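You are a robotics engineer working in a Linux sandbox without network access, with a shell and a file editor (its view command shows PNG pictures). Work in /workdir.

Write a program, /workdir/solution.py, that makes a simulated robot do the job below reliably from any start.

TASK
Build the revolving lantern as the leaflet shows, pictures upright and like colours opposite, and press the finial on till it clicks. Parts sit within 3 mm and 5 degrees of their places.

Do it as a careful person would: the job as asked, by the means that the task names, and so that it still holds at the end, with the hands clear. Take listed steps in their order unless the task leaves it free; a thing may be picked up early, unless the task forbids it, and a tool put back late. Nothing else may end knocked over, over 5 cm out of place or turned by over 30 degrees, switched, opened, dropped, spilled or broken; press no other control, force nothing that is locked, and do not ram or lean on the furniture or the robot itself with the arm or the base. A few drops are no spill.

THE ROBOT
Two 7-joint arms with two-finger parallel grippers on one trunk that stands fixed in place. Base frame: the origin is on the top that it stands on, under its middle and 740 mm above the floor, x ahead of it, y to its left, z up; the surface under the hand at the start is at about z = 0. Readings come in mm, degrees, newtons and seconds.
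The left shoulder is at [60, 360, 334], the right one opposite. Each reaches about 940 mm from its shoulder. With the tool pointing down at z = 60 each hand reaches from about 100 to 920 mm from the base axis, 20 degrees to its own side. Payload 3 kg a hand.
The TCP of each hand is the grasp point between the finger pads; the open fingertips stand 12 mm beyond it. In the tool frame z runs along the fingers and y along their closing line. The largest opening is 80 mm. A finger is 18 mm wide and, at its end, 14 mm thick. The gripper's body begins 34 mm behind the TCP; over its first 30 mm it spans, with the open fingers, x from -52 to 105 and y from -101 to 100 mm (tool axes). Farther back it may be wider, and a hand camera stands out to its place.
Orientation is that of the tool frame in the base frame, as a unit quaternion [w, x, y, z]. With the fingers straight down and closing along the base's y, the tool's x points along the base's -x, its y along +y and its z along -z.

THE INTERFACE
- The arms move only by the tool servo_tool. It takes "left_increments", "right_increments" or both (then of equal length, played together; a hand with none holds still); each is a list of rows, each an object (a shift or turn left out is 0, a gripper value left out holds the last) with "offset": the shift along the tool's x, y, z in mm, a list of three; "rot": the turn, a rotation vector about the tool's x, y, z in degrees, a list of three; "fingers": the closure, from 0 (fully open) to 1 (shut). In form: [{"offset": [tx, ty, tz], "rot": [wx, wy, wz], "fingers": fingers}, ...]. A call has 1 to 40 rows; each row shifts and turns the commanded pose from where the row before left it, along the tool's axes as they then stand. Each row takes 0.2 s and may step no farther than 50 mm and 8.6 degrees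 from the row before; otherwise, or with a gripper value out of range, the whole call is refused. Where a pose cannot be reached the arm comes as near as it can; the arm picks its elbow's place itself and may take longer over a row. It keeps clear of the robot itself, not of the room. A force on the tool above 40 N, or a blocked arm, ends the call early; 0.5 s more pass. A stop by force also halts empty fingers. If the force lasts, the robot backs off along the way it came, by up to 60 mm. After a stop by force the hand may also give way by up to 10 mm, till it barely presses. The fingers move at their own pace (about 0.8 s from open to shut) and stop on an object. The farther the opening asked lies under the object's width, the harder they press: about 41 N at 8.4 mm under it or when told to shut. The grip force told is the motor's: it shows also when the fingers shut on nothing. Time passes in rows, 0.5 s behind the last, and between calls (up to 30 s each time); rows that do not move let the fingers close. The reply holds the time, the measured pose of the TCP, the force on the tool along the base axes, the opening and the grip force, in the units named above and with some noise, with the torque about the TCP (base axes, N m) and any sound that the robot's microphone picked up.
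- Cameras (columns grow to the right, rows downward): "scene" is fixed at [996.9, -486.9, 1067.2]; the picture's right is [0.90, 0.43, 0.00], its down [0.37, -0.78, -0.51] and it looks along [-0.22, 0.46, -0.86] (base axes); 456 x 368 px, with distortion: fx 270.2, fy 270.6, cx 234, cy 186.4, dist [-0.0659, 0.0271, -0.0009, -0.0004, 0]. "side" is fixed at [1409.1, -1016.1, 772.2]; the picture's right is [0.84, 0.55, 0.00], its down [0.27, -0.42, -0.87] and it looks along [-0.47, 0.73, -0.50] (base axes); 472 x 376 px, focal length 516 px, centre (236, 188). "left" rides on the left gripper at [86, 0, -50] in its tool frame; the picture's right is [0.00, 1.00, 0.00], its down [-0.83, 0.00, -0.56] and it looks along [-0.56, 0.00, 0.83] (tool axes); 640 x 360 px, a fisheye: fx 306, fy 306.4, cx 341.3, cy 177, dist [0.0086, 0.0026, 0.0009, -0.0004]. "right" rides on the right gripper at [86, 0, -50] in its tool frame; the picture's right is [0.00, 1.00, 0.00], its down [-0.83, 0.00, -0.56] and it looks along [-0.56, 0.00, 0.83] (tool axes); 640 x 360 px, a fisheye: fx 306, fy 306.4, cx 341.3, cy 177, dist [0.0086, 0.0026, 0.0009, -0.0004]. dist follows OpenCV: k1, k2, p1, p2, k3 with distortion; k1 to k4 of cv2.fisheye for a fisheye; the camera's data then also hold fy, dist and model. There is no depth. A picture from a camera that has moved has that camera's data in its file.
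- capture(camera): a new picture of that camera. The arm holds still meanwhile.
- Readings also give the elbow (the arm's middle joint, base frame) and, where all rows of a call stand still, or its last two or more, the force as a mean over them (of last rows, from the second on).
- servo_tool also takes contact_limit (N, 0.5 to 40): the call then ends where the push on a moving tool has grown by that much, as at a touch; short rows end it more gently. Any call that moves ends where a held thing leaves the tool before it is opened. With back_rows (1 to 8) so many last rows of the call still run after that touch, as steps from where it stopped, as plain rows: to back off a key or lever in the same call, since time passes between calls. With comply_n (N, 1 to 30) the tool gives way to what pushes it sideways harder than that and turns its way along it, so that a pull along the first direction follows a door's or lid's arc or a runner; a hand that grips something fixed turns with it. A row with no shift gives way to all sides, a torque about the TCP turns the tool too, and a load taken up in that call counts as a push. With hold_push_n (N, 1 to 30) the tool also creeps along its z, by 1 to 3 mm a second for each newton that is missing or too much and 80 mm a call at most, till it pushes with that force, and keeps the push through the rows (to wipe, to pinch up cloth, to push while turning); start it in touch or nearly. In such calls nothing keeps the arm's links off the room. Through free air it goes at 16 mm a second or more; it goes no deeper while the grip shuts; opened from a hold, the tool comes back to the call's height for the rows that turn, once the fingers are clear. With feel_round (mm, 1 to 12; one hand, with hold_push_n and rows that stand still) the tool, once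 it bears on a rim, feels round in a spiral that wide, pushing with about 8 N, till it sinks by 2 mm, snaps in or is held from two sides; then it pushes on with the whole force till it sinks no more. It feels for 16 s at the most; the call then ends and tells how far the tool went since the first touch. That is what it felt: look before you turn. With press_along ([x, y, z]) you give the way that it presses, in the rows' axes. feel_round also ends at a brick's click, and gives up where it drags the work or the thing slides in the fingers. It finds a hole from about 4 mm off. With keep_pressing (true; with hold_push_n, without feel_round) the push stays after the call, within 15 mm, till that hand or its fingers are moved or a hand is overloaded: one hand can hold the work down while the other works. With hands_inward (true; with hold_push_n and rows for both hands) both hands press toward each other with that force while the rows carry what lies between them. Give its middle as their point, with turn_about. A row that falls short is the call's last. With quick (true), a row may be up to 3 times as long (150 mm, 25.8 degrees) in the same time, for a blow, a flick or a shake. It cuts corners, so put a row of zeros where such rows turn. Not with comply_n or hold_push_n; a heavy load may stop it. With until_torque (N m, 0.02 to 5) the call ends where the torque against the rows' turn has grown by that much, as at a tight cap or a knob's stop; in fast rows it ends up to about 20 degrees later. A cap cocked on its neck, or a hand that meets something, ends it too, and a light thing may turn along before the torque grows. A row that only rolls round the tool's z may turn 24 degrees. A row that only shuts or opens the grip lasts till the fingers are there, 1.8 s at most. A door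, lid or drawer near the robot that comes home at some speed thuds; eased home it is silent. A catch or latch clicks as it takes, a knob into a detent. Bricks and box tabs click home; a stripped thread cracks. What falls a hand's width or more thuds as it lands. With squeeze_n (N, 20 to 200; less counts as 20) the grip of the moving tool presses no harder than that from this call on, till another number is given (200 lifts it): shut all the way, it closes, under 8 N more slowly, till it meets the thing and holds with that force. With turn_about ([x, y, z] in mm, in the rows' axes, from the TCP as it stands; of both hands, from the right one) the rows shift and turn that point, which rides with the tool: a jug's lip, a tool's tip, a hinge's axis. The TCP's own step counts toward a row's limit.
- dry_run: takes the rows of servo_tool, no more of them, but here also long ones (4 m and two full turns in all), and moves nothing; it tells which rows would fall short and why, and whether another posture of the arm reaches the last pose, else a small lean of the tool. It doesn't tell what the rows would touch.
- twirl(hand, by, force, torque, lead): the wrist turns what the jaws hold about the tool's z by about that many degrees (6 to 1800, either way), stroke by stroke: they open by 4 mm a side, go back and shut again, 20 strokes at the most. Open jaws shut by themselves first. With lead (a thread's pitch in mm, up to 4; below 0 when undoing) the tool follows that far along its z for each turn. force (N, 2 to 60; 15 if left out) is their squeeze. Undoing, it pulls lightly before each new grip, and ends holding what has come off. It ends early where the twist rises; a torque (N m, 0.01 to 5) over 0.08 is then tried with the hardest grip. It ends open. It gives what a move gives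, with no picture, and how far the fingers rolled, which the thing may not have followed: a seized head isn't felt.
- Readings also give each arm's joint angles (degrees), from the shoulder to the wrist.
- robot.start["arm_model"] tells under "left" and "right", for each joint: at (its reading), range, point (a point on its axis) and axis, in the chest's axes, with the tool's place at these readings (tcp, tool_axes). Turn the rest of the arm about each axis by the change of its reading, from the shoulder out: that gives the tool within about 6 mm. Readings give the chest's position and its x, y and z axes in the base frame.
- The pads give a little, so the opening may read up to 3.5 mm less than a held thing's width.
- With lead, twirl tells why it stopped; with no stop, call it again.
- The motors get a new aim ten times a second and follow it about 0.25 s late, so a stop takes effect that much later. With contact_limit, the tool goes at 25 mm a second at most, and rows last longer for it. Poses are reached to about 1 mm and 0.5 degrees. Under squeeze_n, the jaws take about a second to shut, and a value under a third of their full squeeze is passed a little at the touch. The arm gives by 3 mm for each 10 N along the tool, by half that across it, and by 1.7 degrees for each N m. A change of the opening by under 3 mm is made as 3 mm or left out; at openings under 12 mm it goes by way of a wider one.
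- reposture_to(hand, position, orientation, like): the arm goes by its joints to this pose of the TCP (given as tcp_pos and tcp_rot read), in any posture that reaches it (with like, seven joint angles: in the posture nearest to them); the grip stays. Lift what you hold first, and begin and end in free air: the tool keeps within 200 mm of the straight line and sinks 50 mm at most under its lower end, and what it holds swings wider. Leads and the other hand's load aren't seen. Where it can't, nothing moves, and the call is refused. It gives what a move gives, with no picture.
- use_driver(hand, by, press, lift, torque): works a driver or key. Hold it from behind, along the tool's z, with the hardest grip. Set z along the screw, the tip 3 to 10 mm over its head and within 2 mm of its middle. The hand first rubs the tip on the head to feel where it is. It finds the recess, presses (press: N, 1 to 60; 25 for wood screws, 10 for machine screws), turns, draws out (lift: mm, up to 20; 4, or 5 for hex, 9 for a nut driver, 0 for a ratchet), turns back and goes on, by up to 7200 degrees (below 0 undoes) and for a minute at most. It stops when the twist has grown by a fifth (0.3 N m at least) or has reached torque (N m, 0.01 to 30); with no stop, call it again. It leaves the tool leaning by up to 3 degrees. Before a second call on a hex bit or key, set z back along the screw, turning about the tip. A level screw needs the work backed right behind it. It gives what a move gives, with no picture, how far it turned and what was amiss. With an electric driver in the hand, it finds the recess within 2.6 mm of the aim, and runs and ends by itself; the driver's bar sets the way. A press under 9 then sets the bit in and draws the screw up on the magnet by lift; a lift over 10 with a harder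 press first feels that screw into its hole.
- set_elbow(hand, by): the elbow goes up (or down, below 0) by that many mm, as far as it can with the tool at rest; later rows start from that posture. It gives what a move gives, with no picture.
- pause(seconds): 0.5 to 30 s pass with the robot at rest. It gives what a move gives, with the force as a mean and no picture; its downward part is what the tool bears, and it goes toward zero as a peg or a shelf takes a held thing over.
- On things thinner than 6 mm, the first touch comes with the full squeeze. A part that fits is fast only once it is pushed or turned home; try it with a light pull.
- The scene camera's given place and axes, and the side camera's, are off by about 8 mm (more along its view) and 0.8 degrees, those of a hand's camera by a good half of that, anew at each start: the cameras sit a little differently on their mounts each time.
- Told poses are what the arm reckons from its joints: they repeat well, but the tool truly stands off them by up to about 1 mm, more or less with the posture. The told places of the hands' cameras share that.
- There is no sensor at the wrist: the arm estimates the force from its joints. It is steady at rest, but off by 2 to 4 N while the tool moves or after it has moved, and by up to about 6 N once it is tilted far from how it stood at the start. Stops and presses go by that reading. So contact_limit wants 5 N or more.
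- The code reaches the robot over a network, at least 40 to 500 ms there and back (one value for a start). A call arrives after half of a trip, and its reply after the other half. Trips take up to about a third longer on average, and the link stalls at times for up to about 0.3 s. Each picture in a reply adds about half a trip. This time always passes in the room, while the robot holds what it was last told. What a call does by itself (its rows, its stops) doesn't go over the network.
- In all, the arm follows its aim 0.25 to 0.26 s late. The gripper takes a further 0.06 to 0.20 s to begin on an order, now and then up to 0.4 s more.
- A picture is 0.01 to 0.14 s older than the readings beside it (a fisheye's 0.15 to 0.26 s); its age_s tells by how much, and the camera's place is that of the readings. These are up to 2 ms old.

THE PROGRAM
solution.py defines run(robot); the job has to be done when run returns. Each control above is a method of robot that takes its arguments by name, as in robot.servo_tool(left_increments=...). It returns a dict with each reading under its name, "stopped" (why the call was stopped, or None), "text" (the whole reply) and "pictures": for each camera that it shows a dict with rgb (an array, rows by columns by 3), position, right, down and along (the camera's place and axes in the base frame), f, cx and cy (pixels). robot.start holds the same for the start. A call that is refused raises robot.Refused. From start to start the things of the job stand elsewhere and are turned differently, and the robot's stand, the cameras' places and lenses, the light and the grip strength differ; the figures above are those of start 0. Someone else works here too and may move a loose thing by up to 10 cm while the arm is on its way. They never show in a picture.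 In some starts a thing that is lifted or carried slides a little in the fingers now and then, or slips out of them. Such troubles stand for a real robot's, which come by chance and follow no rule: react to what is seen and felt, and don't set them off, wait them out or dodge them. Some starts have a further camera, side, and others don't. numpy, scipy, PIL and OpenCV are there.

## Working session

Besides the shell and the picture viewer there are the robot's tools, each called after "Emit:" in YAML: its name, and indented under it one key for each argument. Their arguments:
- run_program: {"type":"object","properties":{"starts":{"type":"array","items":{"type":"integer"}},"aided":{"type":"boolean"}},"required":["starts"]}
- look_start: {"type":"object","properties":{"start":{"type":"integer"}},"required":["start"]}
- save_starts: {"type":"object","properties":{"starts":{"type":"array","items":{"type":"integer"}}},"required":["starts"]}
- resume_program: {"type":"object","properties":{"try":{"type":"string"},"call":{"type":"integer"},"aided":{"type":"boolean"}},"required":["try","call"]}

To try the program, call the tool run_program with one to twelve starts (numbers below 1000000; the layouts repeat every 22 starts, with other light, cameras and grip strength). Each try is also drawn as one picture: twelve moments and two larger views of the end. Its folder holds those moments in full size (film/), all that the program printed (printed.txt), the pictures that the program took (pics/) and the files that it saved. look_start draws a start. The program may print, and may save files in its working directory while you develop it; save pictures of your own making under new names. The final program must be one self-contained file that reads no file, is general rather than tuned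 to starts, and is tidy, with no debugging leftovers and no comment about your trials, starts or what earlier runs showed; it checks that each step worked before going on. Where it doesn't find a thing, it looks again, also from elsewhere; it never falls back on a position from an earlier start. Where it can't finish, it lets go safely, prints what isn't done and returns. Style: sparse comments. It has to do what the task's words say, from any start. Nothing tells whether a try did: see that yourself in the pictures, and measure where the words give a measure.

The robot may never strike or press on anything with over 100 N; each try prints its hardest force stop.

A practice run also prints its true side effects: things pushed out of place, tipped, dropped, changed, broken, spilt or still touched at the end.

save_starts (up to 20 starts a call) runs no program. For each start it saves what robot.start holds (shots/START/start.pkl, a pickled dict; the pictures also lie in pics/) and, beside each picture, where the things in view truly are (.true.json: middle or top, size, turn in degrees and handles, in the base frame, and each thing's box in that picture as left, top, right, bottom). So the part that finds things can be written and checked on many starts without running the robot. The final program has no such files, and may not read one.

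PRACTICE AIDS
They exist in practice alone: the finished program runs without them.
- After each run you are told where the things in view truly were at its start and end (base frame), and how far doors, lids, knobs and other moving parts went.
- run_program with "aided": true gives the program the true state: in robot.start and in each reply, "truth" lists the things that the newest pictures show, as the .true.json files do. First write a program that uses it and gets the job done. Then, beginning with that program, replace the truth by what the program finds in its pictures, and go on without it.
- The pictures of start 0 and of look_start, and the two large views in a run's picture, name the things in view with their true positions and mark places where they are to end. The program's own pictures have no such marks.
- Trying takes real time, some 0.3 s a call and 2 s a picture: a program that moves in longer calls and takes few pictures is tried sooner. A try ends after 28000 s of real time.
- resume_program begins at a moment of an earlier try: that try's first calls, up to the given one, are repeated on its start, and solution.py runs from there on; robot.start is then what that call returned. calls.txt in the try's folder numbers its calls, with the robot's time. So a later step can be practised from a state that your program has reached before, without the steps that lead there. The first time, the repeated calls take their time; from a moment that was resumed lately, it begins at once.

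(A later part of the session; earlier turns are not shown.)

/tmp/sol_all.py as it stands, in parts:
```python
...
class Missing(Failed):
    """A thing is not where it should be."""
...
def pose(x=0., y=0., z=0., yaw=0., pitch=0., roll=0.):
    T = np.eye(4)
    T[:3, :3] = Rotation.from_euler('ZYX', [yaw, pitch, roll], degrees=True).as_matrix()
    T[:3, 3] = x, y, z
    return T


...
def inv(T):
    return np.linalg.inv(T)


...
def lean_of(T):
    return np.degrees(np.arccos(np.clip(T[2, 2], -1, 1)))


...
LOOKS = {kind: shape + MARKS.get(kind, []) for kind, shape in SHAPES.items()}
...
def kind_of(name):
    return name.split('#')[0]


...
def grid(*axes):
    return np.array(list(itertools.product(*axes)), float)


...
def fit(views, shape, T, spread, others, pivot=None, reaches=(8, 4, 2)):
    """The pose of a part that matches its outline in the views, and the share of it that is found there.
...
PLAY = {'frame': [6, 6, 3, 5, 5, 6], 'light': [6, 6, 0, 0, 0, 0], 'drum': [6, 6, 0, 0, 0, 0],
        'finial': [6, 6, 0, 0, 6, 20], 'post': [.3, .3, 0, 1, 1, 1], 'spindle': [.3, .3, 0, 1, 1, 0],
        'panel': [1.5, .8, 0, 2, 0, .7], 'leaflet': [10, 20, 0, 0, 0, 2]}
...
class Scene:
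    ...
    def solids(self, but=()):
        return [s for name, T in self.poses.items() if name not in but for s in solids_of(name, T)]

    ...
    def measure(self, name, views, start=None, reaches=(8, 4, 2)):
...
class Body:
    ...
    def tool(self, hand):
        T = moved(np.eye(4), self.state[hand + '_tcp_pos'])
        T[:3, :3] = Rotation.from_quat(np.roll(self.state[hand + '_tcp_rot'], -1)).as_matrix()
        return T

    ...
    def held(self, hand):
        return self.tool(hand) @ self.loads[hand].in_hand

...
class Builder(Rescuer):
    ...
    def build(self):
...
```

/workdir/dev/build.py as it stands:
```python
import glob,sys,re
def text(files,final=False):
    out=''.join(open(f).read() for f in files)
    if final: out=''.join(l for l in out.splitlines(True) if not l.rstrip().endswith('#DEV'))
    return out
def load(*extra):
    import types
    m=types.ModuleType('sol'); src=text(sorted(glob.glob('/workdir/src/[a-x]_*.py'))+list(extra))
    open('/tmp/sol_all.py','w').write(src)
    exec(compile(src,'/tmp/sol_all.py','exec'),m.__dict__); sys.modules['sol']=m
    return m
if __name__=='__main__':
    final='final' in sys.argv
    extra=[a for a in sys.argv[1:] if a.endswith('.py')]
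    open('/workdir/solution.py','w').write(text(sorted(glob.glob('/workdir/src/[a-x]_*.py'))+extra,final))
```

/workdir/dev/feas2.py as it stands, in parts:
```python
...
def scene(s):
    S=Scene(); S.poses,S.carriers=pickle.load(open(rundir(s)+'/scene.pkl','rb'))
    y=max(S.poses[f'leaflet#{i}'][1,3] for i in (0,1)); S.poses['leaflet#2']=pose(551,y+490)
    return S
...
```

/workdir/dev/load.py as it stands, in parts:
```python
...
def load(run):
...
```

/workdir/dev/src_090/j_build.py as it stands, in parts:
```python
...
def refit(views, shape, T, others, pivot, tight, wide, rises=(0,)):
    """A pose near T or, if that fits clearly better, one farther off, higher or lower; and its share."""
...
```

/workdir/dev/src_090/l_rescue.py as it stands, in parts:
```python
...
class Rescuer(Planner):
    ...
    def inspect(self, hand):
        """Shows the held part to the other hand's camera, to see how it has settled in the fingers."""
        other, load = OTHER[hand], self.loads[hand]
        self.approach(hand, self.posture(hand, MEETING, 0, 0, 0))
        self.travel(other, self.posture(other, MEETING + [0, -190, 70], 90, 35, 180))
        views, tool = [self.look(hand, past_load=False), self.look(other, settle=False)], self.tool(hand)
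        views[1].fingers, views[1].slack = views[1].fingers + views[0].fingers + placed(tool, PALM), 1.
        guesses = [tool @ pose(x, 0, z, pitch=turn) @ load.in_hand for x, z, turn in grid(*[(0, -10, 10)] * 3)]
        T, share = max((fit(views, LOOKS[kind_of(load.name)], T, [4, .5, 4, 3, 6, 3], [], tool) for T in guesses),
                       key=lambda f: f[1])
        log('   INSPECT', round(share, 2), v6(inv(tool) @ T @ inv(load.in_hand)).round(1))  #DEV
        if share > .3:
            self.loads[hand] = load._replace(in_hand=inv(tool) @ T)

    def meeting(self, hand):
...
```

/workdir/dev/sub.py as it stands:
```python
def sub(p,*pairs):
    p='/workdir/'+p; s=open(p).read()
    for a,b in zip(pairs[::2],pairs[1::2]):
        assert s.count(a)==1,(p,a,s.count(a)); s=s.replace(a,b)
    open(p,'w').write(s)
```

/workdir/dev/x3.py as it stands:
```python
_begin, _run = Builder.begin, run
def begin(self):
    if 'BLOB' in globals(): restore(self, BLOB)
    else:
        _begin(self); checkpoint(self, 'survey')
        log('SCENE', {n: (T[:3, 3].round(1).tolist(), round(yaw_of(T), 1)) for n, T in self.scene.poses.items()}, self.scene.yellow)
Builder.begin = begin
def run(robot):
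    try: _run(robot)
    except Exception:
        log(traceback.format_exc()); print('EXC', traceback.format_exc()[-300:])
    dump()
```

View /workdir/view/v.png

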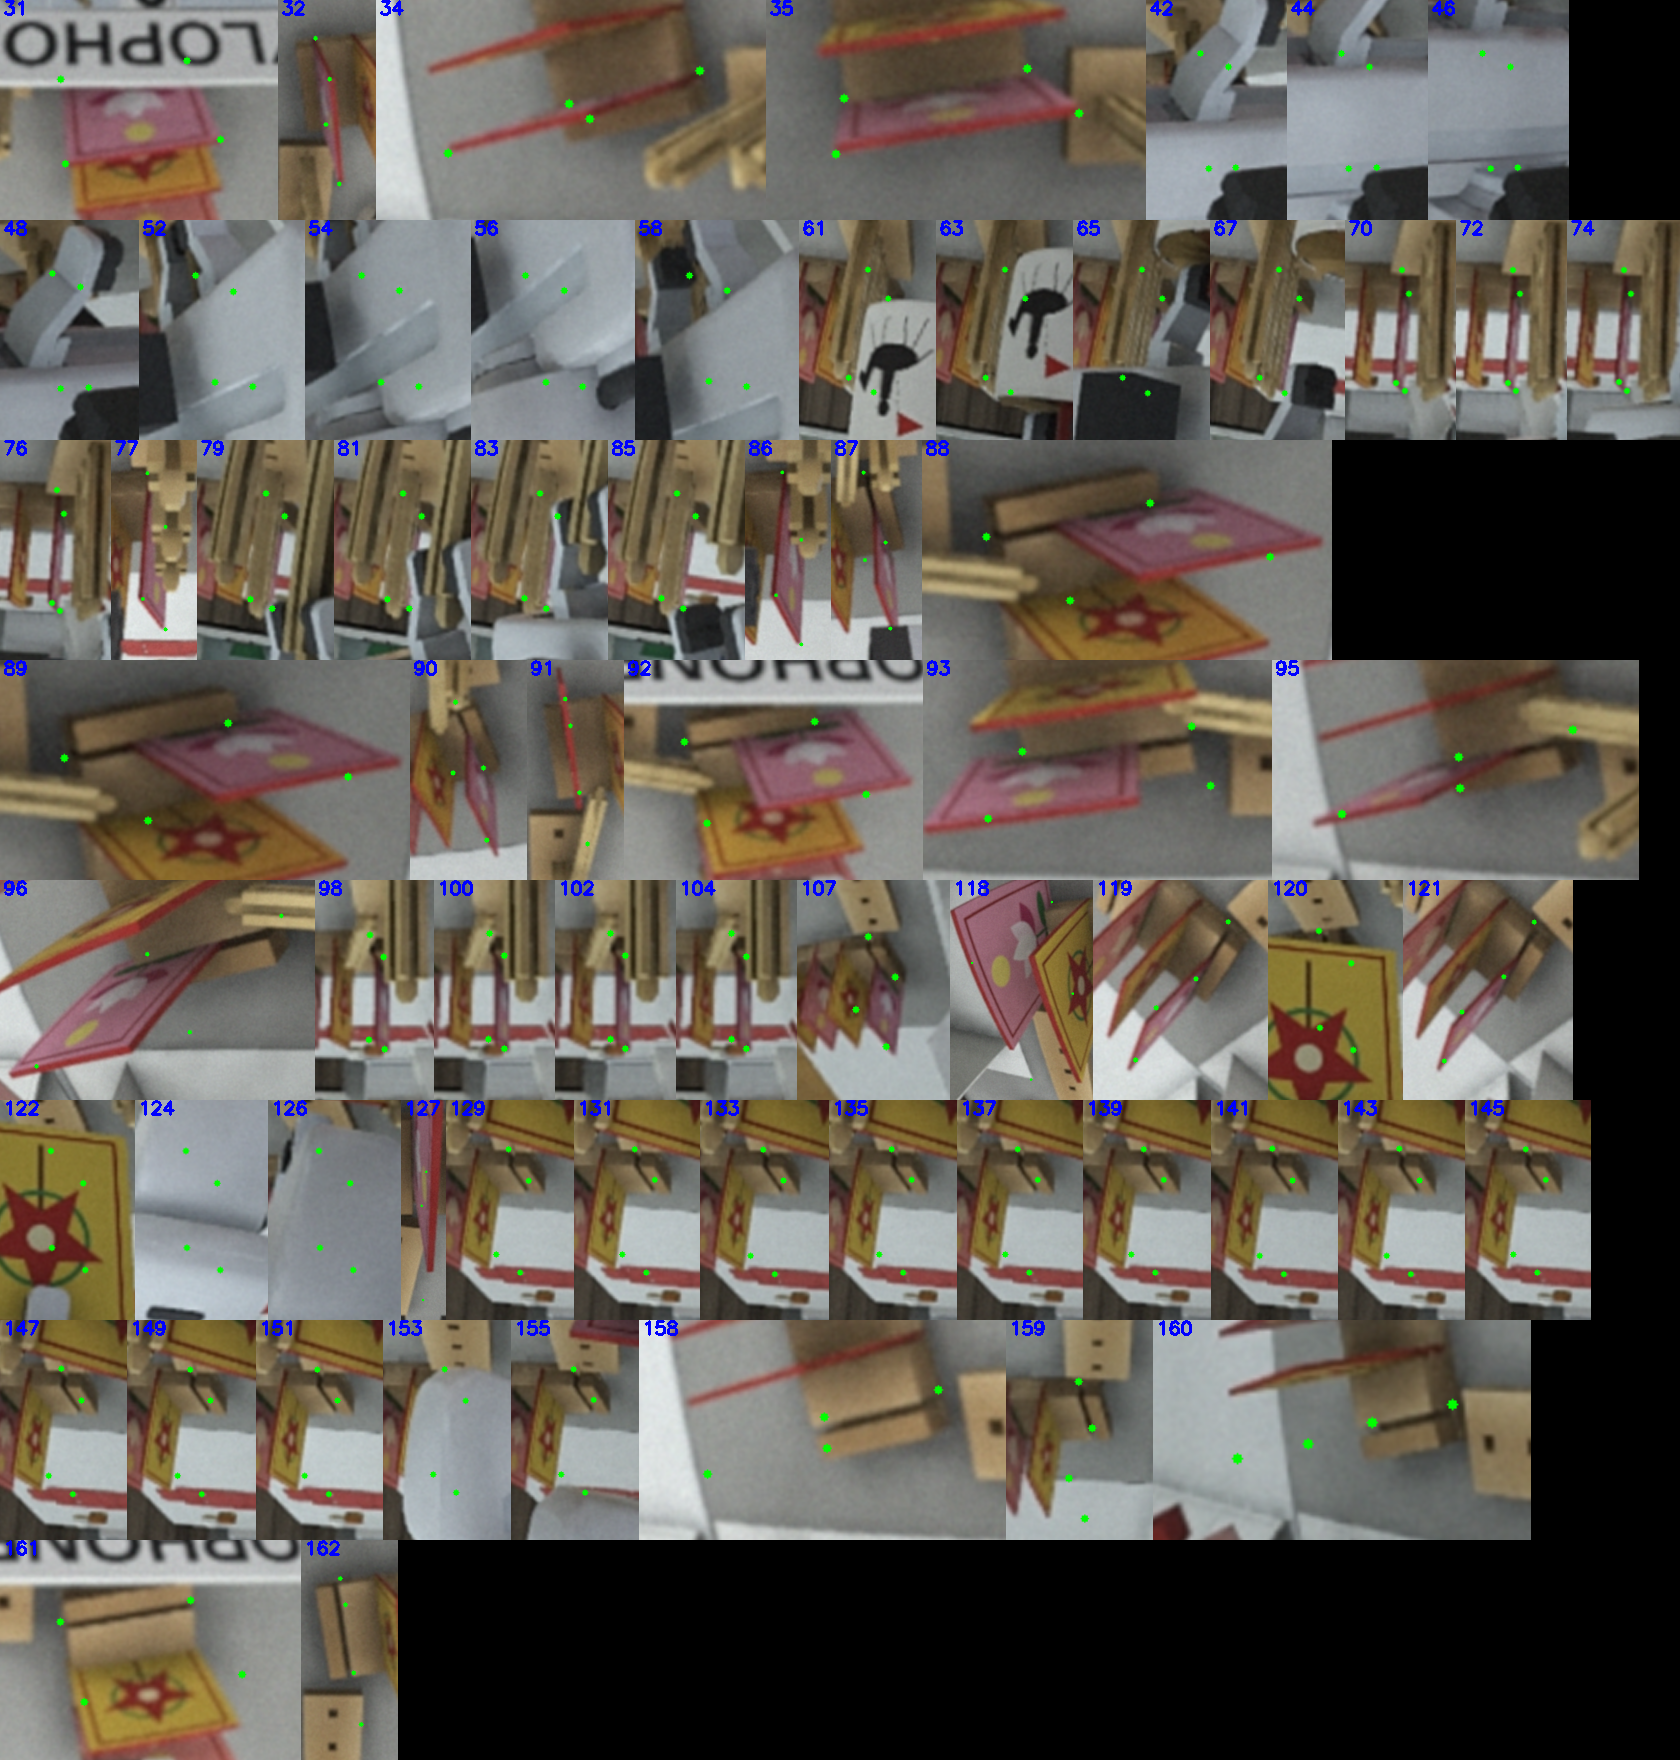

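```bash
cd /workdir/dev; cat > g8.py <<'E'
import build; build.load()
from load import *
import time
np.set_printoptions(precision=2,suppress=True)
for run,k in (('092_start204',919),('067_start2',23),('062_start129',662),('074_start6',1900),('063_start136',449)):
    V,F=load(run); f=F[k]; views=[V[i] for i in f[0]]; T=f[3]; t=time.time()
    R=[(x,*fit(views,LOOKS['panel'],T@pose(x),PLAY['panel'],f[5],T@pose(x))) for x in range(-45,46,5)]
    print(run,round(f[4],2),[round(r[2],2) for r in R],round(time.time()-t,1)); b=max(R,key=lambda r:r[2]); print('  ',(inv(T)@b[1])[:3,3],lean_of(b[1]))
V,F=load('092_start204')
for k in (932,960,1078,1086):
    f=F[k]; views=[V[i] for i in f[0]]; T=f[2]; tool=views[0].tool; t=time.time()
    R=[(x,a,*fit(views,LOOKS['panel'],tool@pose(x,pitch=a)@inv(tool)@T,[2.5,.4,2.5,.15,4,.15],f[5],tool,(14,7,4,2))) for x,a in grid(range(-40,41,10),(-12,0,12))]
    print(k,round(f[4],2),'\n',np.array([r[3] for r in R]).reshape(-1,3).T,round(time.time()-t,1)); b=max(R,key=lambda r:r[3]); print('  ',(inv(T)@b[2])[:3,3],lean_of(b[2]))
E
python g8.py; grep -n "def measure_load" -A12 ../src/j_build.py; grep -n "def locate" -A22 ../src/j_build.py
```

```text
092_start204 0.39 [0.15, 0.16, 0.2, 0.25, 0.28, 0.29, 0.34, 0.37, 0.37, 0.39, 0.45, 0.51, 0.57, 0.63, 0.74, 0.91, 0.82, 0.78, 0.8] 1.2
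   [31.43  0.03 -0.  ] 1.9499585077966346
067_start2 0.38 [0.18, 0.2, 0.21, 0.22, 0.23, 0.25, 0.27, 0.33, 0.58, 0.59, 0.34, 0.39, 0.26, 0.23, 0.22, 0.19, 0.17, 0.18, 0.12] 1.1
   [-0.58 -0.04 -0.  ] 84.77990408004425
062_start129 0.41 [0.46, 0.51, 0.59, 0.61, 0.56, 0.6, 0.62, 0.58, 0.65, 0.78, 0.74, 0.47, 0.41, 0.41, 0.34, 0.31, 0.28, 0.23, 0.2] 1.0
   [ 1.86 -0.17  0.  ] 5.688314299248922
074_start6 0.43 [0.26, 0.3, 0.33, 0.33, 0.35, 0.37, 0.44, 0.45, 0.45, 0.43, 0.44, 0.43, 0.4, 0.35, 0.35, 0.3, 0.27, 0.27, 0.24] 1.3
   [-10.08  -0.02   0.  ] 5.703105529783055
063_start136 0.66 [0.26, 0.29, 0.34, 0.3, 0.36, 0.37, 0.48, 0.5, 0.71, 0.68, 0.47, 0.45, 0.3, 0.41, 0.32, 0.31, 0.31, 0.26, 0.23] 1.0
   [-0.26 -0.36 -0.  ] 6.617891524027576
932 0.3 
 [[0.09 0.14 0.13 0.19 0.32 0.85 0.86 0.86 0.82]
 [0.05 0.12 0.23 0.28 0.31 0.85 0.86 0.86 0.84]
 [0.08 0.09 0.18 0.25 0.28 0.78 0.84 0.86 0.86]] 4.9
   [31.17  0.32 -1.16] 0.8393140831406657
960 0.3 
 [[0.07 0.1  0.1  0.16 0.29 0.86 0.89 0.87 0.9 ]
 [0.08 0.15 0.21 0.27 0.31 0.84 0.88 0.87 0.91]
 [0.05 0.13 0.2  0.25 0.28 0.82 0.84 0.87 0.88]] 5.2
   [33.15  0.22  1.  ] 1.0004664222379234
1078 0.28 
 [[0.06 0.07 0.11 0.13 0.15 0.52 0.85 0.86 0.87]
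 [0.03 0.09 0.14 0.23 0.28 0.76 0.84 0.85 0.85]
 [0.01 0.12 0.15 0.19 0.38 0.71 0.8  0.84 0.84]] 5.0
   [40.68  0.08  6.44] 5.175985242654931
1086 0.15 
 [[0.08 0.1  0.13 0.15 0.24 0.51 0.88 0.89 0.86]
 [0.08 0.08 0.17 0.22 0.26 0.81 0.83 0.86 0.87]
 [0.07 0.05 0.12 0.22 0.32 0.75 0.84 0.84 0.85]] 4.9
   [41.18  0.11  2.49] 5.601364914296349
233:    def measure_load(self, hand, views):
234-        """The held part may have slid in the fingers."""
235-        load = self.loads[hand]
236-        T, _ = refit(views, LOOKS[kind_of(load.name)], self.held(hand), self.scene.solids(), self.tool(hand),
237-                     [.7, .4, .7, .15, .7, .15], [2.5, .4, 2.5, .15, 4, .15], range(-24, 13, 4))
238-        if np.abs(T - self.held(hand))[:3, 3].max() > 3: log('NOTE slid', (T - self.held(hand))[:3, 3].round(1))  #DEV
239-        self.loads[hand] = load._replace(in_hand=inv(self.tool(hand)) @ T)
240-        return solids_of(load.name, T)
241-
242-    def sight(self, hands, support, first=False):
243-        """Measures what the held part goes on and, in the same pictures, the part itself."""
244-        scene, views = self.scene, self.watch(hands, support, first=first)
245-        load = self.measure_load(hands[0], views)
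94:    def locate(self, hand, name):
95-        """Measures a part from close by, with the stand that it is in; tells whether it is about as it was."""
96-        scene, view = self.scene, self.look(hand)
97-        whole, before = scene.carriers.get(name, name), scene.poses[name]
98-        T, share = scene.pinpoint(whole, [view], scene.poses[whole])
99-        if share < (.65 if name == 'finial' else .35):
100-            raise Missing(whole)
101-        scene.move(whole, T)
102-        change = inv(before) @ scene.poses[name]
103-        if np.linalg.norm(change[:3, 3]) > 9 or lean_of(change) > 12:
104-            return False
105-        if whole != name:
106-            start = T @ SEATS[whole][name] if whole in SEATS else scene.poses[name]
107-            T, share = scene.pinpoint(name, [view], start)
108-            if share < .35 and kind_of(name) == 'panel':
109-                raise Missing(name)
110-            # Wood hardly shows against the wood of its stand.
111-            scene.move(name, T if share > .3 else start)
112-        return True
113-
114-    def grasp(self, grasp):
115-        hand, name, grip, start, _, opening = grasp
116-        h = HANDLING[kind_of(name)]
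```

```bash
cd /workdir; cat > /tmp/ed.py <<'E'
from sub import sub
sub('src/j_build.py', '''            if share < .35 and kind_of(name) == 'panel':
                raise Missing(name)
''', '''            if kind_of(name) == 'panel' and share < .8:
                # It may have been pushed along its slot.
                T, share = max((scene.measure(name, [view], T @ pose(x)) for x in range(-45, 46, 5)),
                               key=lambda f: f[1])
                if share < .35:
                    raise Missing(name)
''', '''        load = self.loads[hand]
        T, _ = refit(views, LOOKS[kind_of(load.name)], self.held(hand), self.scene.solids(), self.tool(hand),
                     [.7, .4, .7, .15, .7, .15], [2.5, .4, 2.5, .15, 4, .15], range(-24, 13, 4))
''', '''        load, tool, others = self.loads[hand], self.tool(hand), self.scene.solids()
        shape, tight, wide = LOOKS[kind_of(load.name)], [.7, .4, .7, .15, .7, .15], [2.5, .4, 2.5, .15, 4, .15]
        T, share = refit(views, shape, self.held(hand), others, tool, tight, wide, range(-24, 13, 4))
        if kind_of(load.name) == 'panel' and share < .6:
            shifted = [fit(views, shape, T @ pose(x), wide, others, tool, (14, 7, 4, 2)) for x in (-30, -15, 15, 30)]
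            T, _ = max((T, share + .11), *shifted, key=lambda f: f[1])
''', "load._replace(in_hand=inv(self.tool(hand)) @ T)\n        return solids_of", "load._replace(in_hand=inv(tool) @ T)\n        return solids_of")
E
PYTHONPATH=dev python /tmp/ed.py; ls runs/092_start204/*.pkl; grep "^== " runs/092_start204/log.txt | tail -4; cd dev; python res.py 092_start204 panel3 x3.py; sed -n '580,586p' ../runs/092_start204/calls.txt
```

```text
runs/092_start204/cp_drum0.pkl
runs/092_start204/cp_light0.pkl
runs/092_start204/cp_panel3.pkl
runs/092_start204/cp_post0.pkl
runs/092_start204/cp_post1.pkl
runs/092_start204/cp_post2.pkl
runs/092_start204/cp_post3.pkl
runs/092_start204/cp_spindle0.pkl
runs/092_start204/cp_survey.pkl
runs/092_start204/fits.pkl
== post2 call 398 t 628.8
== post1 call 486 t 763.4
== post0 call 548 t 857.8
== panel3 call 583 t 911.6
try 092_start204 call 583
580 906.4 s capture
581 909.1 s servo_tool
582 910.5 s servo_tool
583 911.6 s pause
584 911.7 s capture
585 911.9 s capture
586 914.5 s servo_tool
```

Emit:
resume_program:
  try: "092_start204"
  call: 583

```text
start 204: the program ran to its end; ended at 1294 s after 257 calls; force stops 0; side effects: none; picture: runs/093_start204/film.png
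truly, at the start (base frame, mm): lantern base middle [654.0, 48.0, 11.0], turned 61.0 degrees; lantern light middle [859.0, -21.0, 9.0], turned -86.0 degrees; spindle middle [731.0, 197.0, 47.0], turned 90.0 degrees; paper drum middle [835.0, 261.0, 36.0], turned -163.0 degrees; grooved post middle [731.0, 237.0, 73.0], turned 90.0 degrees; grooved post middle [730.0, 277.0, 73.0], turned 90.0 degrees; grooved post middle [730.0, 317.0, 73.0], turned 90.0 degrees; grooved post middle [730.0, 357.0, 73.0], turned 90.0 degrees; yellow lantern panel middle [849.0, 464.0, 63.0], turned 99.0 degrees; pink lantern panel middle [816.0, 458.0, 63.0], turned 99.0 degrees; yellow lantern panel middle [779.0, 452.0, 63.0], turned 99.0 degrees; pink lantern panel middle [741.0, 446.0, 63.0], turned 99.0 degrees; top frame middle [771.0, -359.0, 14.0], turned 98.0 degrees; lantern roof middle [778.0, -159.0, 31.0], turned 89.0 degrees; finial middle [862.0, 88.0, 9.0], turned -146.0 degrees; beater middle [405.0, -144.0, 63.0], turned -90.0 degrees
truly, at the end (base frame, mm): lantern base middle [654.0, 48.0, 11.0], turned 61.0 degrees; lantern light middle [654.0, 47.0, 27.0], turned 173.0 degrees; spindle middle [654.0, 47.0, 65.0], turned 113.0 degrees; paper drum middle [654.0, 48.0, 87.0], turned 106.0 degrees; grooved post middle [674.0, -24.0, 73.0], turned -29.0 degrees; grooved post middle [633.0, 120.0, 73.0], turned -29.0 degrees; grooved post middle [581.0, 28.0, 73.0], turned 61.0 degrees; grooved post middle [726.0, 68.0, 73.0], turned 151.0 degrees; yellow lantern panel middle [680.0, 94.0, 73.0], turned -29.0 degrees; pink lantern panel middle [700.0, 23.0, 73.0], turned 60.0 degrees; yellow lantern panel middle [627.0, 2.0, 73.0], turned -29.0 degrees; pink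 lantern panel middle [607.0, 74.0, 73.0], turned 60.0 degrees; top frame middle [653.0, 48.0, 134.0], turned 61.0 degrees; lantern roof middle [653.0, 48.0, 163.0], turned 151.0 degrees; finial middle [653.0, 48.0, 201.0], turned 44.0 degrees; xylophone leaflet middle [559.0, 430.0, 133.0], turned -90.0 degrees
The lantern is built.
```

```bash
cd /workdir; python dev/build.py final; python /tmp/unused.py; awk 'length>120' solution.py; rm -rf dev/src_094; cp -r src dev/src_094; python dev/build.py dev/hooks.py dev/x3.py
```

```text
unused run
undefined set()
```

Emit:
run_program:
  starts: [209,210,211,212,213,214,215,216]

```text
start 209: the program ran to its end; ended at 1304 s after 724 calls; force stops 0; side effects: none; picture: runs/094_start209/film.png
truly, at the start (base frame, mm): lantern base middle [700.0, -3.0, 11.0], turned 83.0 degrees; lantern light middle [890.0, 178.0, 9.0], turned -149.0 degrees; spindle middle [780.0, 156.0, 47.0], turned 99.0 degrees; paper drum middle [882.0, 291.0, 36.0], turned 148.0 degrees; grooved post middle [774.0, 196.0, 73.0], turned 99.0 degrees; grooved post middle [768.0, 235.0, 73.0], turned 99.0 degrees; grooved post middle [762.0, 275.0, 73.0], turned 99.0 degrees; grooved post middle [756.0, 314.0, 73.0], turned 99.0 degrees; yellow lantern panel middle [831.0, 402.0, 63.0], turned 90.0 degrees; pink lantern panel middle [797.0, 402.0, 63.0], turned 90.0 degrees; yellow lantern panel middle [759.0, 403.0, 63.0], turned 90.0 degrees; pink lantern panel middle [721.0, 403.0, 63.0], turned 90.0 degrees; top frame middle [795.0, -473.0, 13.0], turned 22.0 degrees; lantern roof middle [748.0, -184.0, 31.0], turned 91.0 degrees; finial middle [572.0, 96.0, 9.0], turned -172.0 degrees; lantern leaflet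 middle [551.0, -315.0, 133.0], turned 88.0 degrees
truly, at the end (base frame, mm): lantern base middle [702.0, -3.0, 11.0], turned 83.0 degrees; lantern light middle [702.0, -3.0, 27.0], turned -111.0 degrees; paper drum middle [702.0, -3.0, 87.0], turned -172.0 degrees; grooved post middle [748.0, -63.0, 73.0], turned -8.0 degrees; grooved post middle [761.0, 43.0, 73.0], turned -6.0 degrees; grooved post middle [643.0, -49.0, 73.0], turned 82.0 degrees; grooved post middle [656.0, 56.0, 73.0], turned -7.0 degrees; yellow lantern panel middle [709.0, 49.0, 73.0], turned -7.0 degrees; pink lantern panel middle [650.0, 3.0, 73.0], turned 83.0 degrees; yellow lantern panel middle [696.0, -56.0, 73.0], turned -7.0 degrees; pink lantern panel middle [754.0, -10.0, 73.0], turned 83.0 degrees; top frame middle [702.0, -3.0, 134.0], turned -7.0 degrees; lantern roof middle [702.0, -3.0, 163.0], turned 83.0 degrees; finial middle [702.0, -3.0, 201.0], turned -112.0 degrees; xylophone leaflet middle [559.0, 380.0, 133.0], turned -90.0 degrees; lantern leaflet middle [551.0, -315.0, 133.0], turned 88.0 degrees
The lantern is built.

start 210: the program ran to its end; ended at 1137 s after 745 calls; force stops 0; side effects: none; picture: runs/094_start210/film.png
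truly, at the start (base frame, mm): lantern base middle [629.0, -18.0, 11.0], turned -173.0 degrees; lantern light middle [839.0, 212.0, 9.0], turned -17.0 degrees; spindle middle [748.0, 125.0, 47.0], turned 95.0 degrees; paper drum middle [802.0, 28.0, 36.0], turned -88.0 degrees; grooved post middle [744.0, 164.0, 73.0], turned 95.0 degrees; grooved post middle [741.0, 204.0, 73.0], turned 95.0 degrees; grooved post middle [737.0, 244.0, 73.0], turned 95.0 degrees; grooved post middle [733.0, 284.0, 73.0], turned 95.0 degrees; yellow lantern panel middle [825.0, 415.0, 63.0], turned 77.0 degrees; pink lantern panel middle [793.0, 423.0, 63.0], turned 77.0 degrees; yellow lantern panel middle [756.0, 432.0, 63.0], turned 77.0 degrees; pink lantern panel middle [719.0, 441.0, 63.0], turned 77.0 degrees; top frame middle [807.0, -346.0, 18.0], turned -172.0 degrees; lantern roof middle [770.0, -184.0, 31.0], turned 89.0 degrees; finial middle [876.0, 89.0, 9.0], turned 126.0 degrees; xylophone leaflet middle [559.0, 380.0, 133.0], turned -90.0 degrees
truly, at the end (base frame, mm): lantern base middle [630.0, -19.0, 11.0], turned -173.0 degrees; lantern light middle [630.0, -19.0, 27.0], turned -93.0 degrees; spindle middle [630.0, -20.0, 65.0], turned 29.0 degrees; paper drum middle [630.0, -20.0, 87.0], turned 157.0 degrees; grooved post middle [676.0, 40.0, 73.0], turned 7.0 degrees; grooved post middle [571.0, 27.0, 73.0], turned 7.0 degrees; grooved post middle [689.0, -65.0, 73.0], turned 97.0 degrees; grooved post middle [584.0, -78.0, 73.0], turned 7.0 degrees; yellow lantern panel middle [683.0, -13.0, 73.0], turned -83.0 degrees; pink lantern panel middle [623.0, 33.0, 73.0], turned -173.0 degrees; yellow lantern panel middle [578.0, -26.0, 73.0], turned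 -83.0 degrees; pink lantern panel middle [637.0, -72.0, 73.0], turned 7.0 degrees; top frame middle [630.0, -19.0, 134.0], turned -173.0 degrees; lantern roof middle [630.0, -20.0, 163.0], turned 97.0 degrees; finial middle [630.0, -20.0, 201.0], turned -142.0 degrees; xylophone leaflet middle [559.0, 380.0, 133.0], turned -90.0 degrees
The lantern is built.

start 211: the program ran to its end; ended at 1055 s after 686 calls; force stops 0; side effects: none; picture: runs/094_start211/film.png
truly, at the start (base frame, mm): lantern base middle [606.0, -115.0, 11.0], turned 62.0 degrees; lantern light middle [845.0, 192.0, 9.0], turned -132.0 degrees; spindle middle [719.0, 45.0, 47.0], turned 94.0 degrees; paper drum middle [863.0, 95.0, 36.0], turned -94.0 degrees; grooved post middle [716.0, 85.0, 73.0], turned 94.0 degrees; grooved post middle [714.0, 125.0, 73.0], turned 94.0 degrees; grooved post middle [711.0, 165.0, 73.0], turned 94.0 degrees; grooved post middle [708.0, 205.0, 73.0], turned 94.0 degrees; yellow lantern panel middle [813.0, 296.0, 63.0], turned 69.0 degrees; pink lantern panel middle [781.0, 308.0, 63.0], turned 69.0 degrees; yellow lantern panel middle [746.0, 322.0, 63.0], turned 69.0 degrees; pink lantern panel middle [710.0, 335.0, 63.0], turned 69.0 degrees; top frame middle [821.0, -358.0, 14.0], turned -20.0 degrees; lantern roof middle [822.0, -137.0, 31.0], turned 159.0 degrees; finial middle [696.0, -416.0, 9.0], turned 19.0 degrees; gift box leaflet middle [551.0, 720.0, 133.0], turned 90.0 degrees
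truly, at the end (base frame, mm): lantern base middle [607.0, -115.0, 11.0], turned 63.0 degrees; lantern light middle [607.0, -114.0, 27.0], turned -124.0 degrees; spindle middle [606.0, -114.0, 65.0], turned 78.0 degrees; paper drum middle [606.0, -114.0, 87.0], turned 178.0 degrees; grooved post middle [584.0, -43.0, 73.0], turned 63.0 degrees; grooved post middle [678.0, -92.0, 73.0], turned 63.0 degrees; grooved post middle [630.0, -186.0, 73.0], turned 63.0 degrees; grooved post middle [536.0, -137.0, 73.0], turned 63.0 degrees; yellow lantern panel middle [631.0, -68.0, 73.0], turned -27.0 degrees; pink lantern panel middle [560.0, -90.0, 73.0], turned 63.0 degrees; yellow lantern panel middle [583.0, -162.0, 73.0], turned 153.0 degrees; pink lantern panel middle [654.0, -139.0, 73.0], turned 62.0 degrees; top frame middle [607.0, -115.0, 134.0], turned -27.0 degrees; lantern roof middle [608.0, -115.0, 163.0], turned -117.0 degrees; finial middle [608.0, -115.0, 201.0], turned -35.0 degrees; lantern leaflet middle [539.0, -478.0, 133.0], turned 89.0 degrees
The lantern is built.

start 212: the program ran to its end; ended at 1269 s after 855 calls; force stops 0; side effects: none; picture: runs/094_start212/film.png
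truly, at the start (base frame, mm): lantern base middle [738.0, -70.0, 11.0], turned -3.0 degrees; lantern light middle [899.0, 125.0, 9.0], turned -176.0 degrees; spindle middle [735.0, 72.0, 47.0], turned 94.0 degrees; paper drum middle [891.0, 211.0, 36.0], turned 44.0 degrees; grooved post middle [732.0, 112.0, 73.0], turned 94.0 degrees; grooved post middle [729.0, 152.0, 73.0], turned 94.0 degrees; grooved post middle [727.0, 192.0, 73.0], turned 94.0 degrees; grooved post middle [724.0, 232.0, 73.0], turned 94.0 degrees; yellow lantern panel middle [813.0, 330.0, 63.0], turned 85.0 degrees; pink lantern panel middle [779.0, 333.0, 63.0], turned 85.0 degrees; yellow lantern panel middle [742.0, 336.0, 63.0], turned 85.0 degrees; pink lantern panel middle [704.0, 339.0, 63.0], turned 85.0 degrees; top frame middle [797.0, -463.0, 14.0], turned 86.0 degrees; lantern roof middle [801.0, -244.0, 31.0], turned 81.0 degrees; finial middle [880.0, -140.0, 9.0], turned -35.0 degrees; xylophone leaflet middle [559.0, 330.0, 133.0], turned -90.0 degrees
truly, at the end (base frame, mm): lantern base middle [696.0, -57.0, 11.0], turned -9.0 degrees; lantern light middle [696.0, -58.0, 27.0], turned 90.0 degrees; spindle middle [696.0, -58.0, 65.0], turned 30.0 degrees; paper drum middle [696.0, -58.0, 87.0], turned -40.0 degrees; grooved post middle [741.0, -118.0, 73.0], turned 81.0 degrees; grooved post middle [636.0, -101.0, 73.0], turned 81.0 degrees; grooved post middle [652.0, 4.0, 73.0], turned 82.0 degrees; grooved post middle [757.0, -13.0, 73.0], turned -99.0 degrees; yellow lantern panel middle [705.0, -4.0, 73.0], turned 171.0 degrees; pink lantern panel middle [644.0, -49.0, 73.0], turned 81.0 degrees; yellow lantern panel middle [689.0, -110.0, 73.0], turned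 171.0 degrees; pink lantern panel middle [749.0, -66.0, 73.0], turned 81.0 degrees; top frame middle [696.0, -57.0, 134.0], turned 81.0 degrees; lantern roof middle [696.0, -57.0, 163.0], turned 81.0 degrees; finial middle [696.0, -57.0, 201.0], turned 126.0 degrees; lantern leaflet middle [557.0, -431.0, 133.0], turned 95.0 degrees
The lantern is built.

start 213: the program ran to its end; ended at 1251 s after 659 calls; force stops 0; side effects: none; picture: runs/094_start213/film.png
truly, at the start (base frame, mm): lantern base middle [617.0, -154.0, 11.0], turned 112.0 degrees; lantern light middle [819.0, 7.0, 9.0], turned -92.0 degrees; spindle middle [727.0, -8.0, 47.0], turned 91.0 degrees; paper drum middle [875.0, 158.0, 36.0], turned 42.0 degrees; grooved post middle [727.0, 32.0, 73.0], turned 91.0 degrees; grooved post middle [726.0, 72.0, 73.0], turned 91.0 degrees; grooved post middle [725.0, 112.0, 73.0], turned 91.0 degrees; grooved post middle [725.0, 152.0, 73.0], turned 91.0 degrees; yellow lantern panel middle [843.0, 327.0, 63.0], turned 100.0 degrees; pink lantern panel middle [810.0, 321.0, 63.0], turned 100.0 degrees; yellow lantern panel middle [772.0, 314.0, 63.0], turned 100.0 degrees; pink lantern panel middle [735.0, 307.0, 63.0], turned 100.0 degrees; top frame middle [820.0, -532.0, 14.0], turned -151.0 degrees; lantern roof middle [816.0, -187.0, 31.0], turned -116.0 degrees; finial middle [820.0, -58.0, 9.0], turned 89.0 degrees; gift box leaflet middle [551.0, 720.0, 133.0], turned 90.0 degrees
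truly, at the end (base frame, mm): lantern base middle [619.0, -154.0, 11.0], turned 112.0 degrees; lantern light middle [619.0, -154.0, 27.0], turned -75.0 degrees; spindle middle [619.0, -154.0, 65.0], turned 82.0 degrees; paper drum middle [619.0, -154.0, 87.0], turned -47.0 degrees; grooved post middle [649.0, -85.0, 73.0], turned 22.0 degrees; grooved post middle [688.0, -184.0, 73.0], turned 111.0 degrees; grooved post middle [589.0, -223.0, 73.0], turned 111.0 degrees; grooved post middle [550.0, -124.0, 73.0], turned 22.0 degrees; yellow lantern panel middle [638.0, -203.0, 73.0], turned -158.0 degrees; pink lantern panel middle [569.0, -174.0, 73.0], turned -68.0 degrees; yellow lantern panel middle [600.0, -105.0, 73.0], turned -158.0 degrees; pink lantern panel middle [668.0, -134.0, 73.0], turned 111.0 degrees; top frame middle [619.0, -154.0, 134.0], turned -68.0 degrees; lantern roof middle [620.0, -154.0, 163.0], turned -68.0 degrees; finial middle [620.0, -154.0, 201.0], turned -83.0 degrees; lantern leaflet middle [578.0, -486.0, 133.0], turned 93.0 degrees
The lantern is built.

start 214: the program ran to its end; ended at 1182 s after 748 calls; force stops 0; side effects: none; picture: runs/094_start214/film.png
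truly, at the start (base frame, mm): lantern base middle [627.0, 5.0, 11.0], turned -3.0 degrees; lantern light middle [852.0, 305.0, 9.0], turned 28.0 degrees; spindle middle [741.0, 156.0, 47.0], turned 101.0 degrees; paper drum middle [880.0, 85.0, 36.0], turned 101.0 degrees; grooved post middle [733.0, 196.0, 73.0], turned 101.0 degrees; grooved post middle [725.0, 235.0, 73.0], turned 101.0 degrees; grooved post middle [717.0, 274.0, 73.0], turned 101.0 degrees; grooved post middle [709.0, 313.0, 73.0], turned 101.0 degrees; yellow lantern panel middle [826.0, 426.0, 63.0], turned 99.0 degrees; pink lantern panel middle [792.0, 420.0, 63.0], turned 99.0 degrees; yellow lantern panel middle [755.0, 415.0, 63.0], turned 99.0 degrees; pink lantern panel middle [717.0, 409.0, 63.0], turned 99.0 degrees; top frame middle [807.0, -414.0, 14.0], turned -134.0 degrees; lantern roof middle [751.0, -187.0, 31.0], turned 64.0 degrees; finial middle [867.0, -242.0, 9.0], turned -133.0 degrees; beater middle [405.0, -194.0, 63.0], turned -90.0 degrees
truly, at the end (base frame, mm): lantern base middle [629.0, 5.0, 11.0], turned -3.0 degrees; lantern light middle [628.0, 5.0, 27.0], turned 90.0 degrees; spindle middle [628.0, 5.0, 65.0], turned -98.0 degrees; paper drum middle [628.0, 5.0, 87.0], turned -6.0 degrees; grooved post middle [579.0, 61.0, 73.0], turned 87.0 degrees; grooved post middle [573.0, -45.0, 73.0], turned 87.0 degrees; grooved post middle [684.0, 55.0, 73.0], turned 87.0 degrees; grooved post middle [679.0, -51.0, 73.0], turned 177.0 degrees; yellow lantern panel middle [576.0, 8.0, 73.0], turned 87.0 degrees; pink lantern panel middle [627.0, -48.0, 73.0], turned -3.0 degrees; yellow lantern panel middle [682.0, 2.0, 73.0], turned 87.0 degrees; pink lantern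 panel middle [632.0, 58.0, 73.0], turned -3.0 degrees; top frame middle [629.0, 5.0, 134.0], turned -93.0 degrees; lantern roof middle [629.0, 6.0, 163.0], turned 87.0 degrees; finial middle [629.0, 6.0, 201.0], turned -94.0 degrees; xylophone leaflet middle [559.0, 380.0, 133.0], turned -90.0 degrees
The lantern is built.

start 215: the program ran to its end; ended at 1155 s after 753 calls; force stops 0; side effects: none; picture: runs/094_start215/film.png
truly, at the start (base frame, mm): lantern base middle [684.0, 18.0, 11.0], turned 80.0 degrees; lantern light middle [885.0, 166.0, 9.0], turned 114.0 degrees; spindle middle [757.0, 155.0, 47.0], turned 79.0 degrees; paper drum middle [895.0, 267.0, 36.0], turned 76.0 degrees; grooved post middle [765.0, 194.0, 73.0], turned 79.0 degrees; grooved post middle [772.0, 233.0, 73.0], turned 79.0 degrees; grooved post middle [779.0, 272.0, 73.0], turned 79.0 degrees; grooved post middle [787.0, 312.0, 73.0], turned 79.0 degrees; yellow lantern panel middle [825.0, 405.0, 63.0], turned 86.0 degrees; pink lantern panel middle [791.0, 407.0, 63.0], turned 86.0 degrees; yellow lantern panel middle [753.0, 409.0, 63.0], turned 86.0 degrees; pink lantern panel middle [715.0, 412.0, 63.0], turned 86.0 degrees; top frame middle [790.0, -425.0, 15.0], turned -165.0 degrees; lantern roof middle [778.0, -154.0, 31.0], turned -88.0 degrees; finial middle [827.0, -32.0, 9.0], turned 174.0 degrees; gift box leaflet middle [551.0, 820.0, 133.0], turned 90.0 degrees
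truly, at the end (base frame, mm): lantern base middle [687.0, 19.0, 11.0], turned 80.0 degrees; lantern light middle [687.0, 19.0, 27.0], turned 136.0 degrees; spindle middle [686.0, 19.0, 65.0], turned 34.0 degrees; paper drum middle [687.0, 20.0, 87.0], turned 156.0 degrees; grooved post middle [643.0, 81.0, 73.0], turned 81.0 degrees; grooved post middle [748.0, 63.0, 73.0], turned 80.0 degrees; grooved post middle [626.0, -24.0, 73.0], turned 81.0 degrees; grooved post middle [730.0, -41.0, 73.0], turned 80.0 degrees; yellow lantern panel middle [696.0, 72.0, 73.0], turned -10.0 degrees; pink lantern panel middle [634.0, 29.0, 73.0], turned 80.0 degrees; yellow lantern panel middle [678.0, -33.0, 73.0], turned -10.0 degrees; pink lantern panel middle [739.0, 11.0, 73.0], turned 81.0 degrees; top frame middle [687.0, 19.0, 134.0], turned -99.0 degrees; lantern roof middle [688.0, 19.0, 163.0], turned -99.0 degrees; finial middle [688.0, 19.0, 201.0], turned -83.0 degrees; xylophone leaflet middle [559.0, 380.0, 133.0], turned -90.0 degrees
The lantern is built.

start 216: the program ran to its end; ended at 1195 s after 735 calls; force stops 0; side effects: none; picture: runs/094_start216/film.png
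truly, at the start (base frame, mm): lantern base middle [713.0, 13.0, 11.0], turned 87.0 degrees; lantern light middle [883.0, 262.0, 9.0], turned -40.0 degrees; spindle middle [764.0, 134.0, 47.0], turned 103.0 degrees; paper drum middle [870.0, -4.0, 36.0], turned 21.0 degrees; grooved post middle [755.0, 173.0, 73.0], turned 103.0 degrees; grooved post middle [746.0, 212.0, 73.0], turned 103.0 degrees; grooved post middle [738.0, 251.0, 73.0], turned 103.0 degrees; grooved post middle [729.0, 290.0, 73.0], turned 103.0 degrees; yellow lantern panel middle [826.0, 394.0, 63.0], turned 72.0 degrees; pink lantern panel middle [793.0, 404.0, 63.0], turned 72.0 degrees; yellow lantern panel middle [757.0, 416.0, 63.0], turned 72.0 degrees; pink lantern panel middle [721.0, 427.0, 63.0], turned 72.0 degrees; top frame middle [815.0, -333.0, 18.0], turned 175.0 degrees; lantern roof middle [759.0, -158.0, 31.0], turned -103.0 degrees; finial middle [890.0, 160.0, 9.0], turned 156.0 degrees; lantern leaflet middle [552.0, -311.0, 133.0], turned 86.0 degrees
truly, at the end (base frame, mm): lantern base middle [713.0, 13.0, 11.0], turned 87.0 degrees; lantern light middle [713.0, 13.0, 27.0], turned 65.0 degrees; spindle middle [714.0, 13.0, 65.0], turned 178.0 degrees; paper drum middle [713.0, 13.0, 87.0], turned 63.0 degrees; grooved post middle [658.0, -37.0, 73.0], turned 176.0 degrees; grooved post middle [664.0, 69.0, 73.0], turned 87.0 degrees; grooved post middle [770.0, 63.0, 73.0], turned -3.0 degrees; grooved post middle [763.0, -43.0, 73.0], turned -93.0 degrees; yellow lantern panel middle [711.0, -40.0, 73.0], turned -3.0 degrees; pink lantern panel middle [661.0, 16.0, 73.0], turned 87.0 degrees; yellow lantern panel middle [717.0, 66.0, 73.0], turned -3.0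 degrees; pink lantern panel middle [767.0, 10.0, 73.0], turned 86.0 degrees; top frame middle [714.0, 13.0, 134.0], turned 176.0 degrees; lantern roof middle [714.0, 13.0, 163.0], turned -93.0 degrees; finial middle [714.0, 13.0, 201.0], turned 72.0 degrees; xylophone leaflet middle [559.0, 380.0, 133.0], turned -90.0 degrees
The lantern is built.
```

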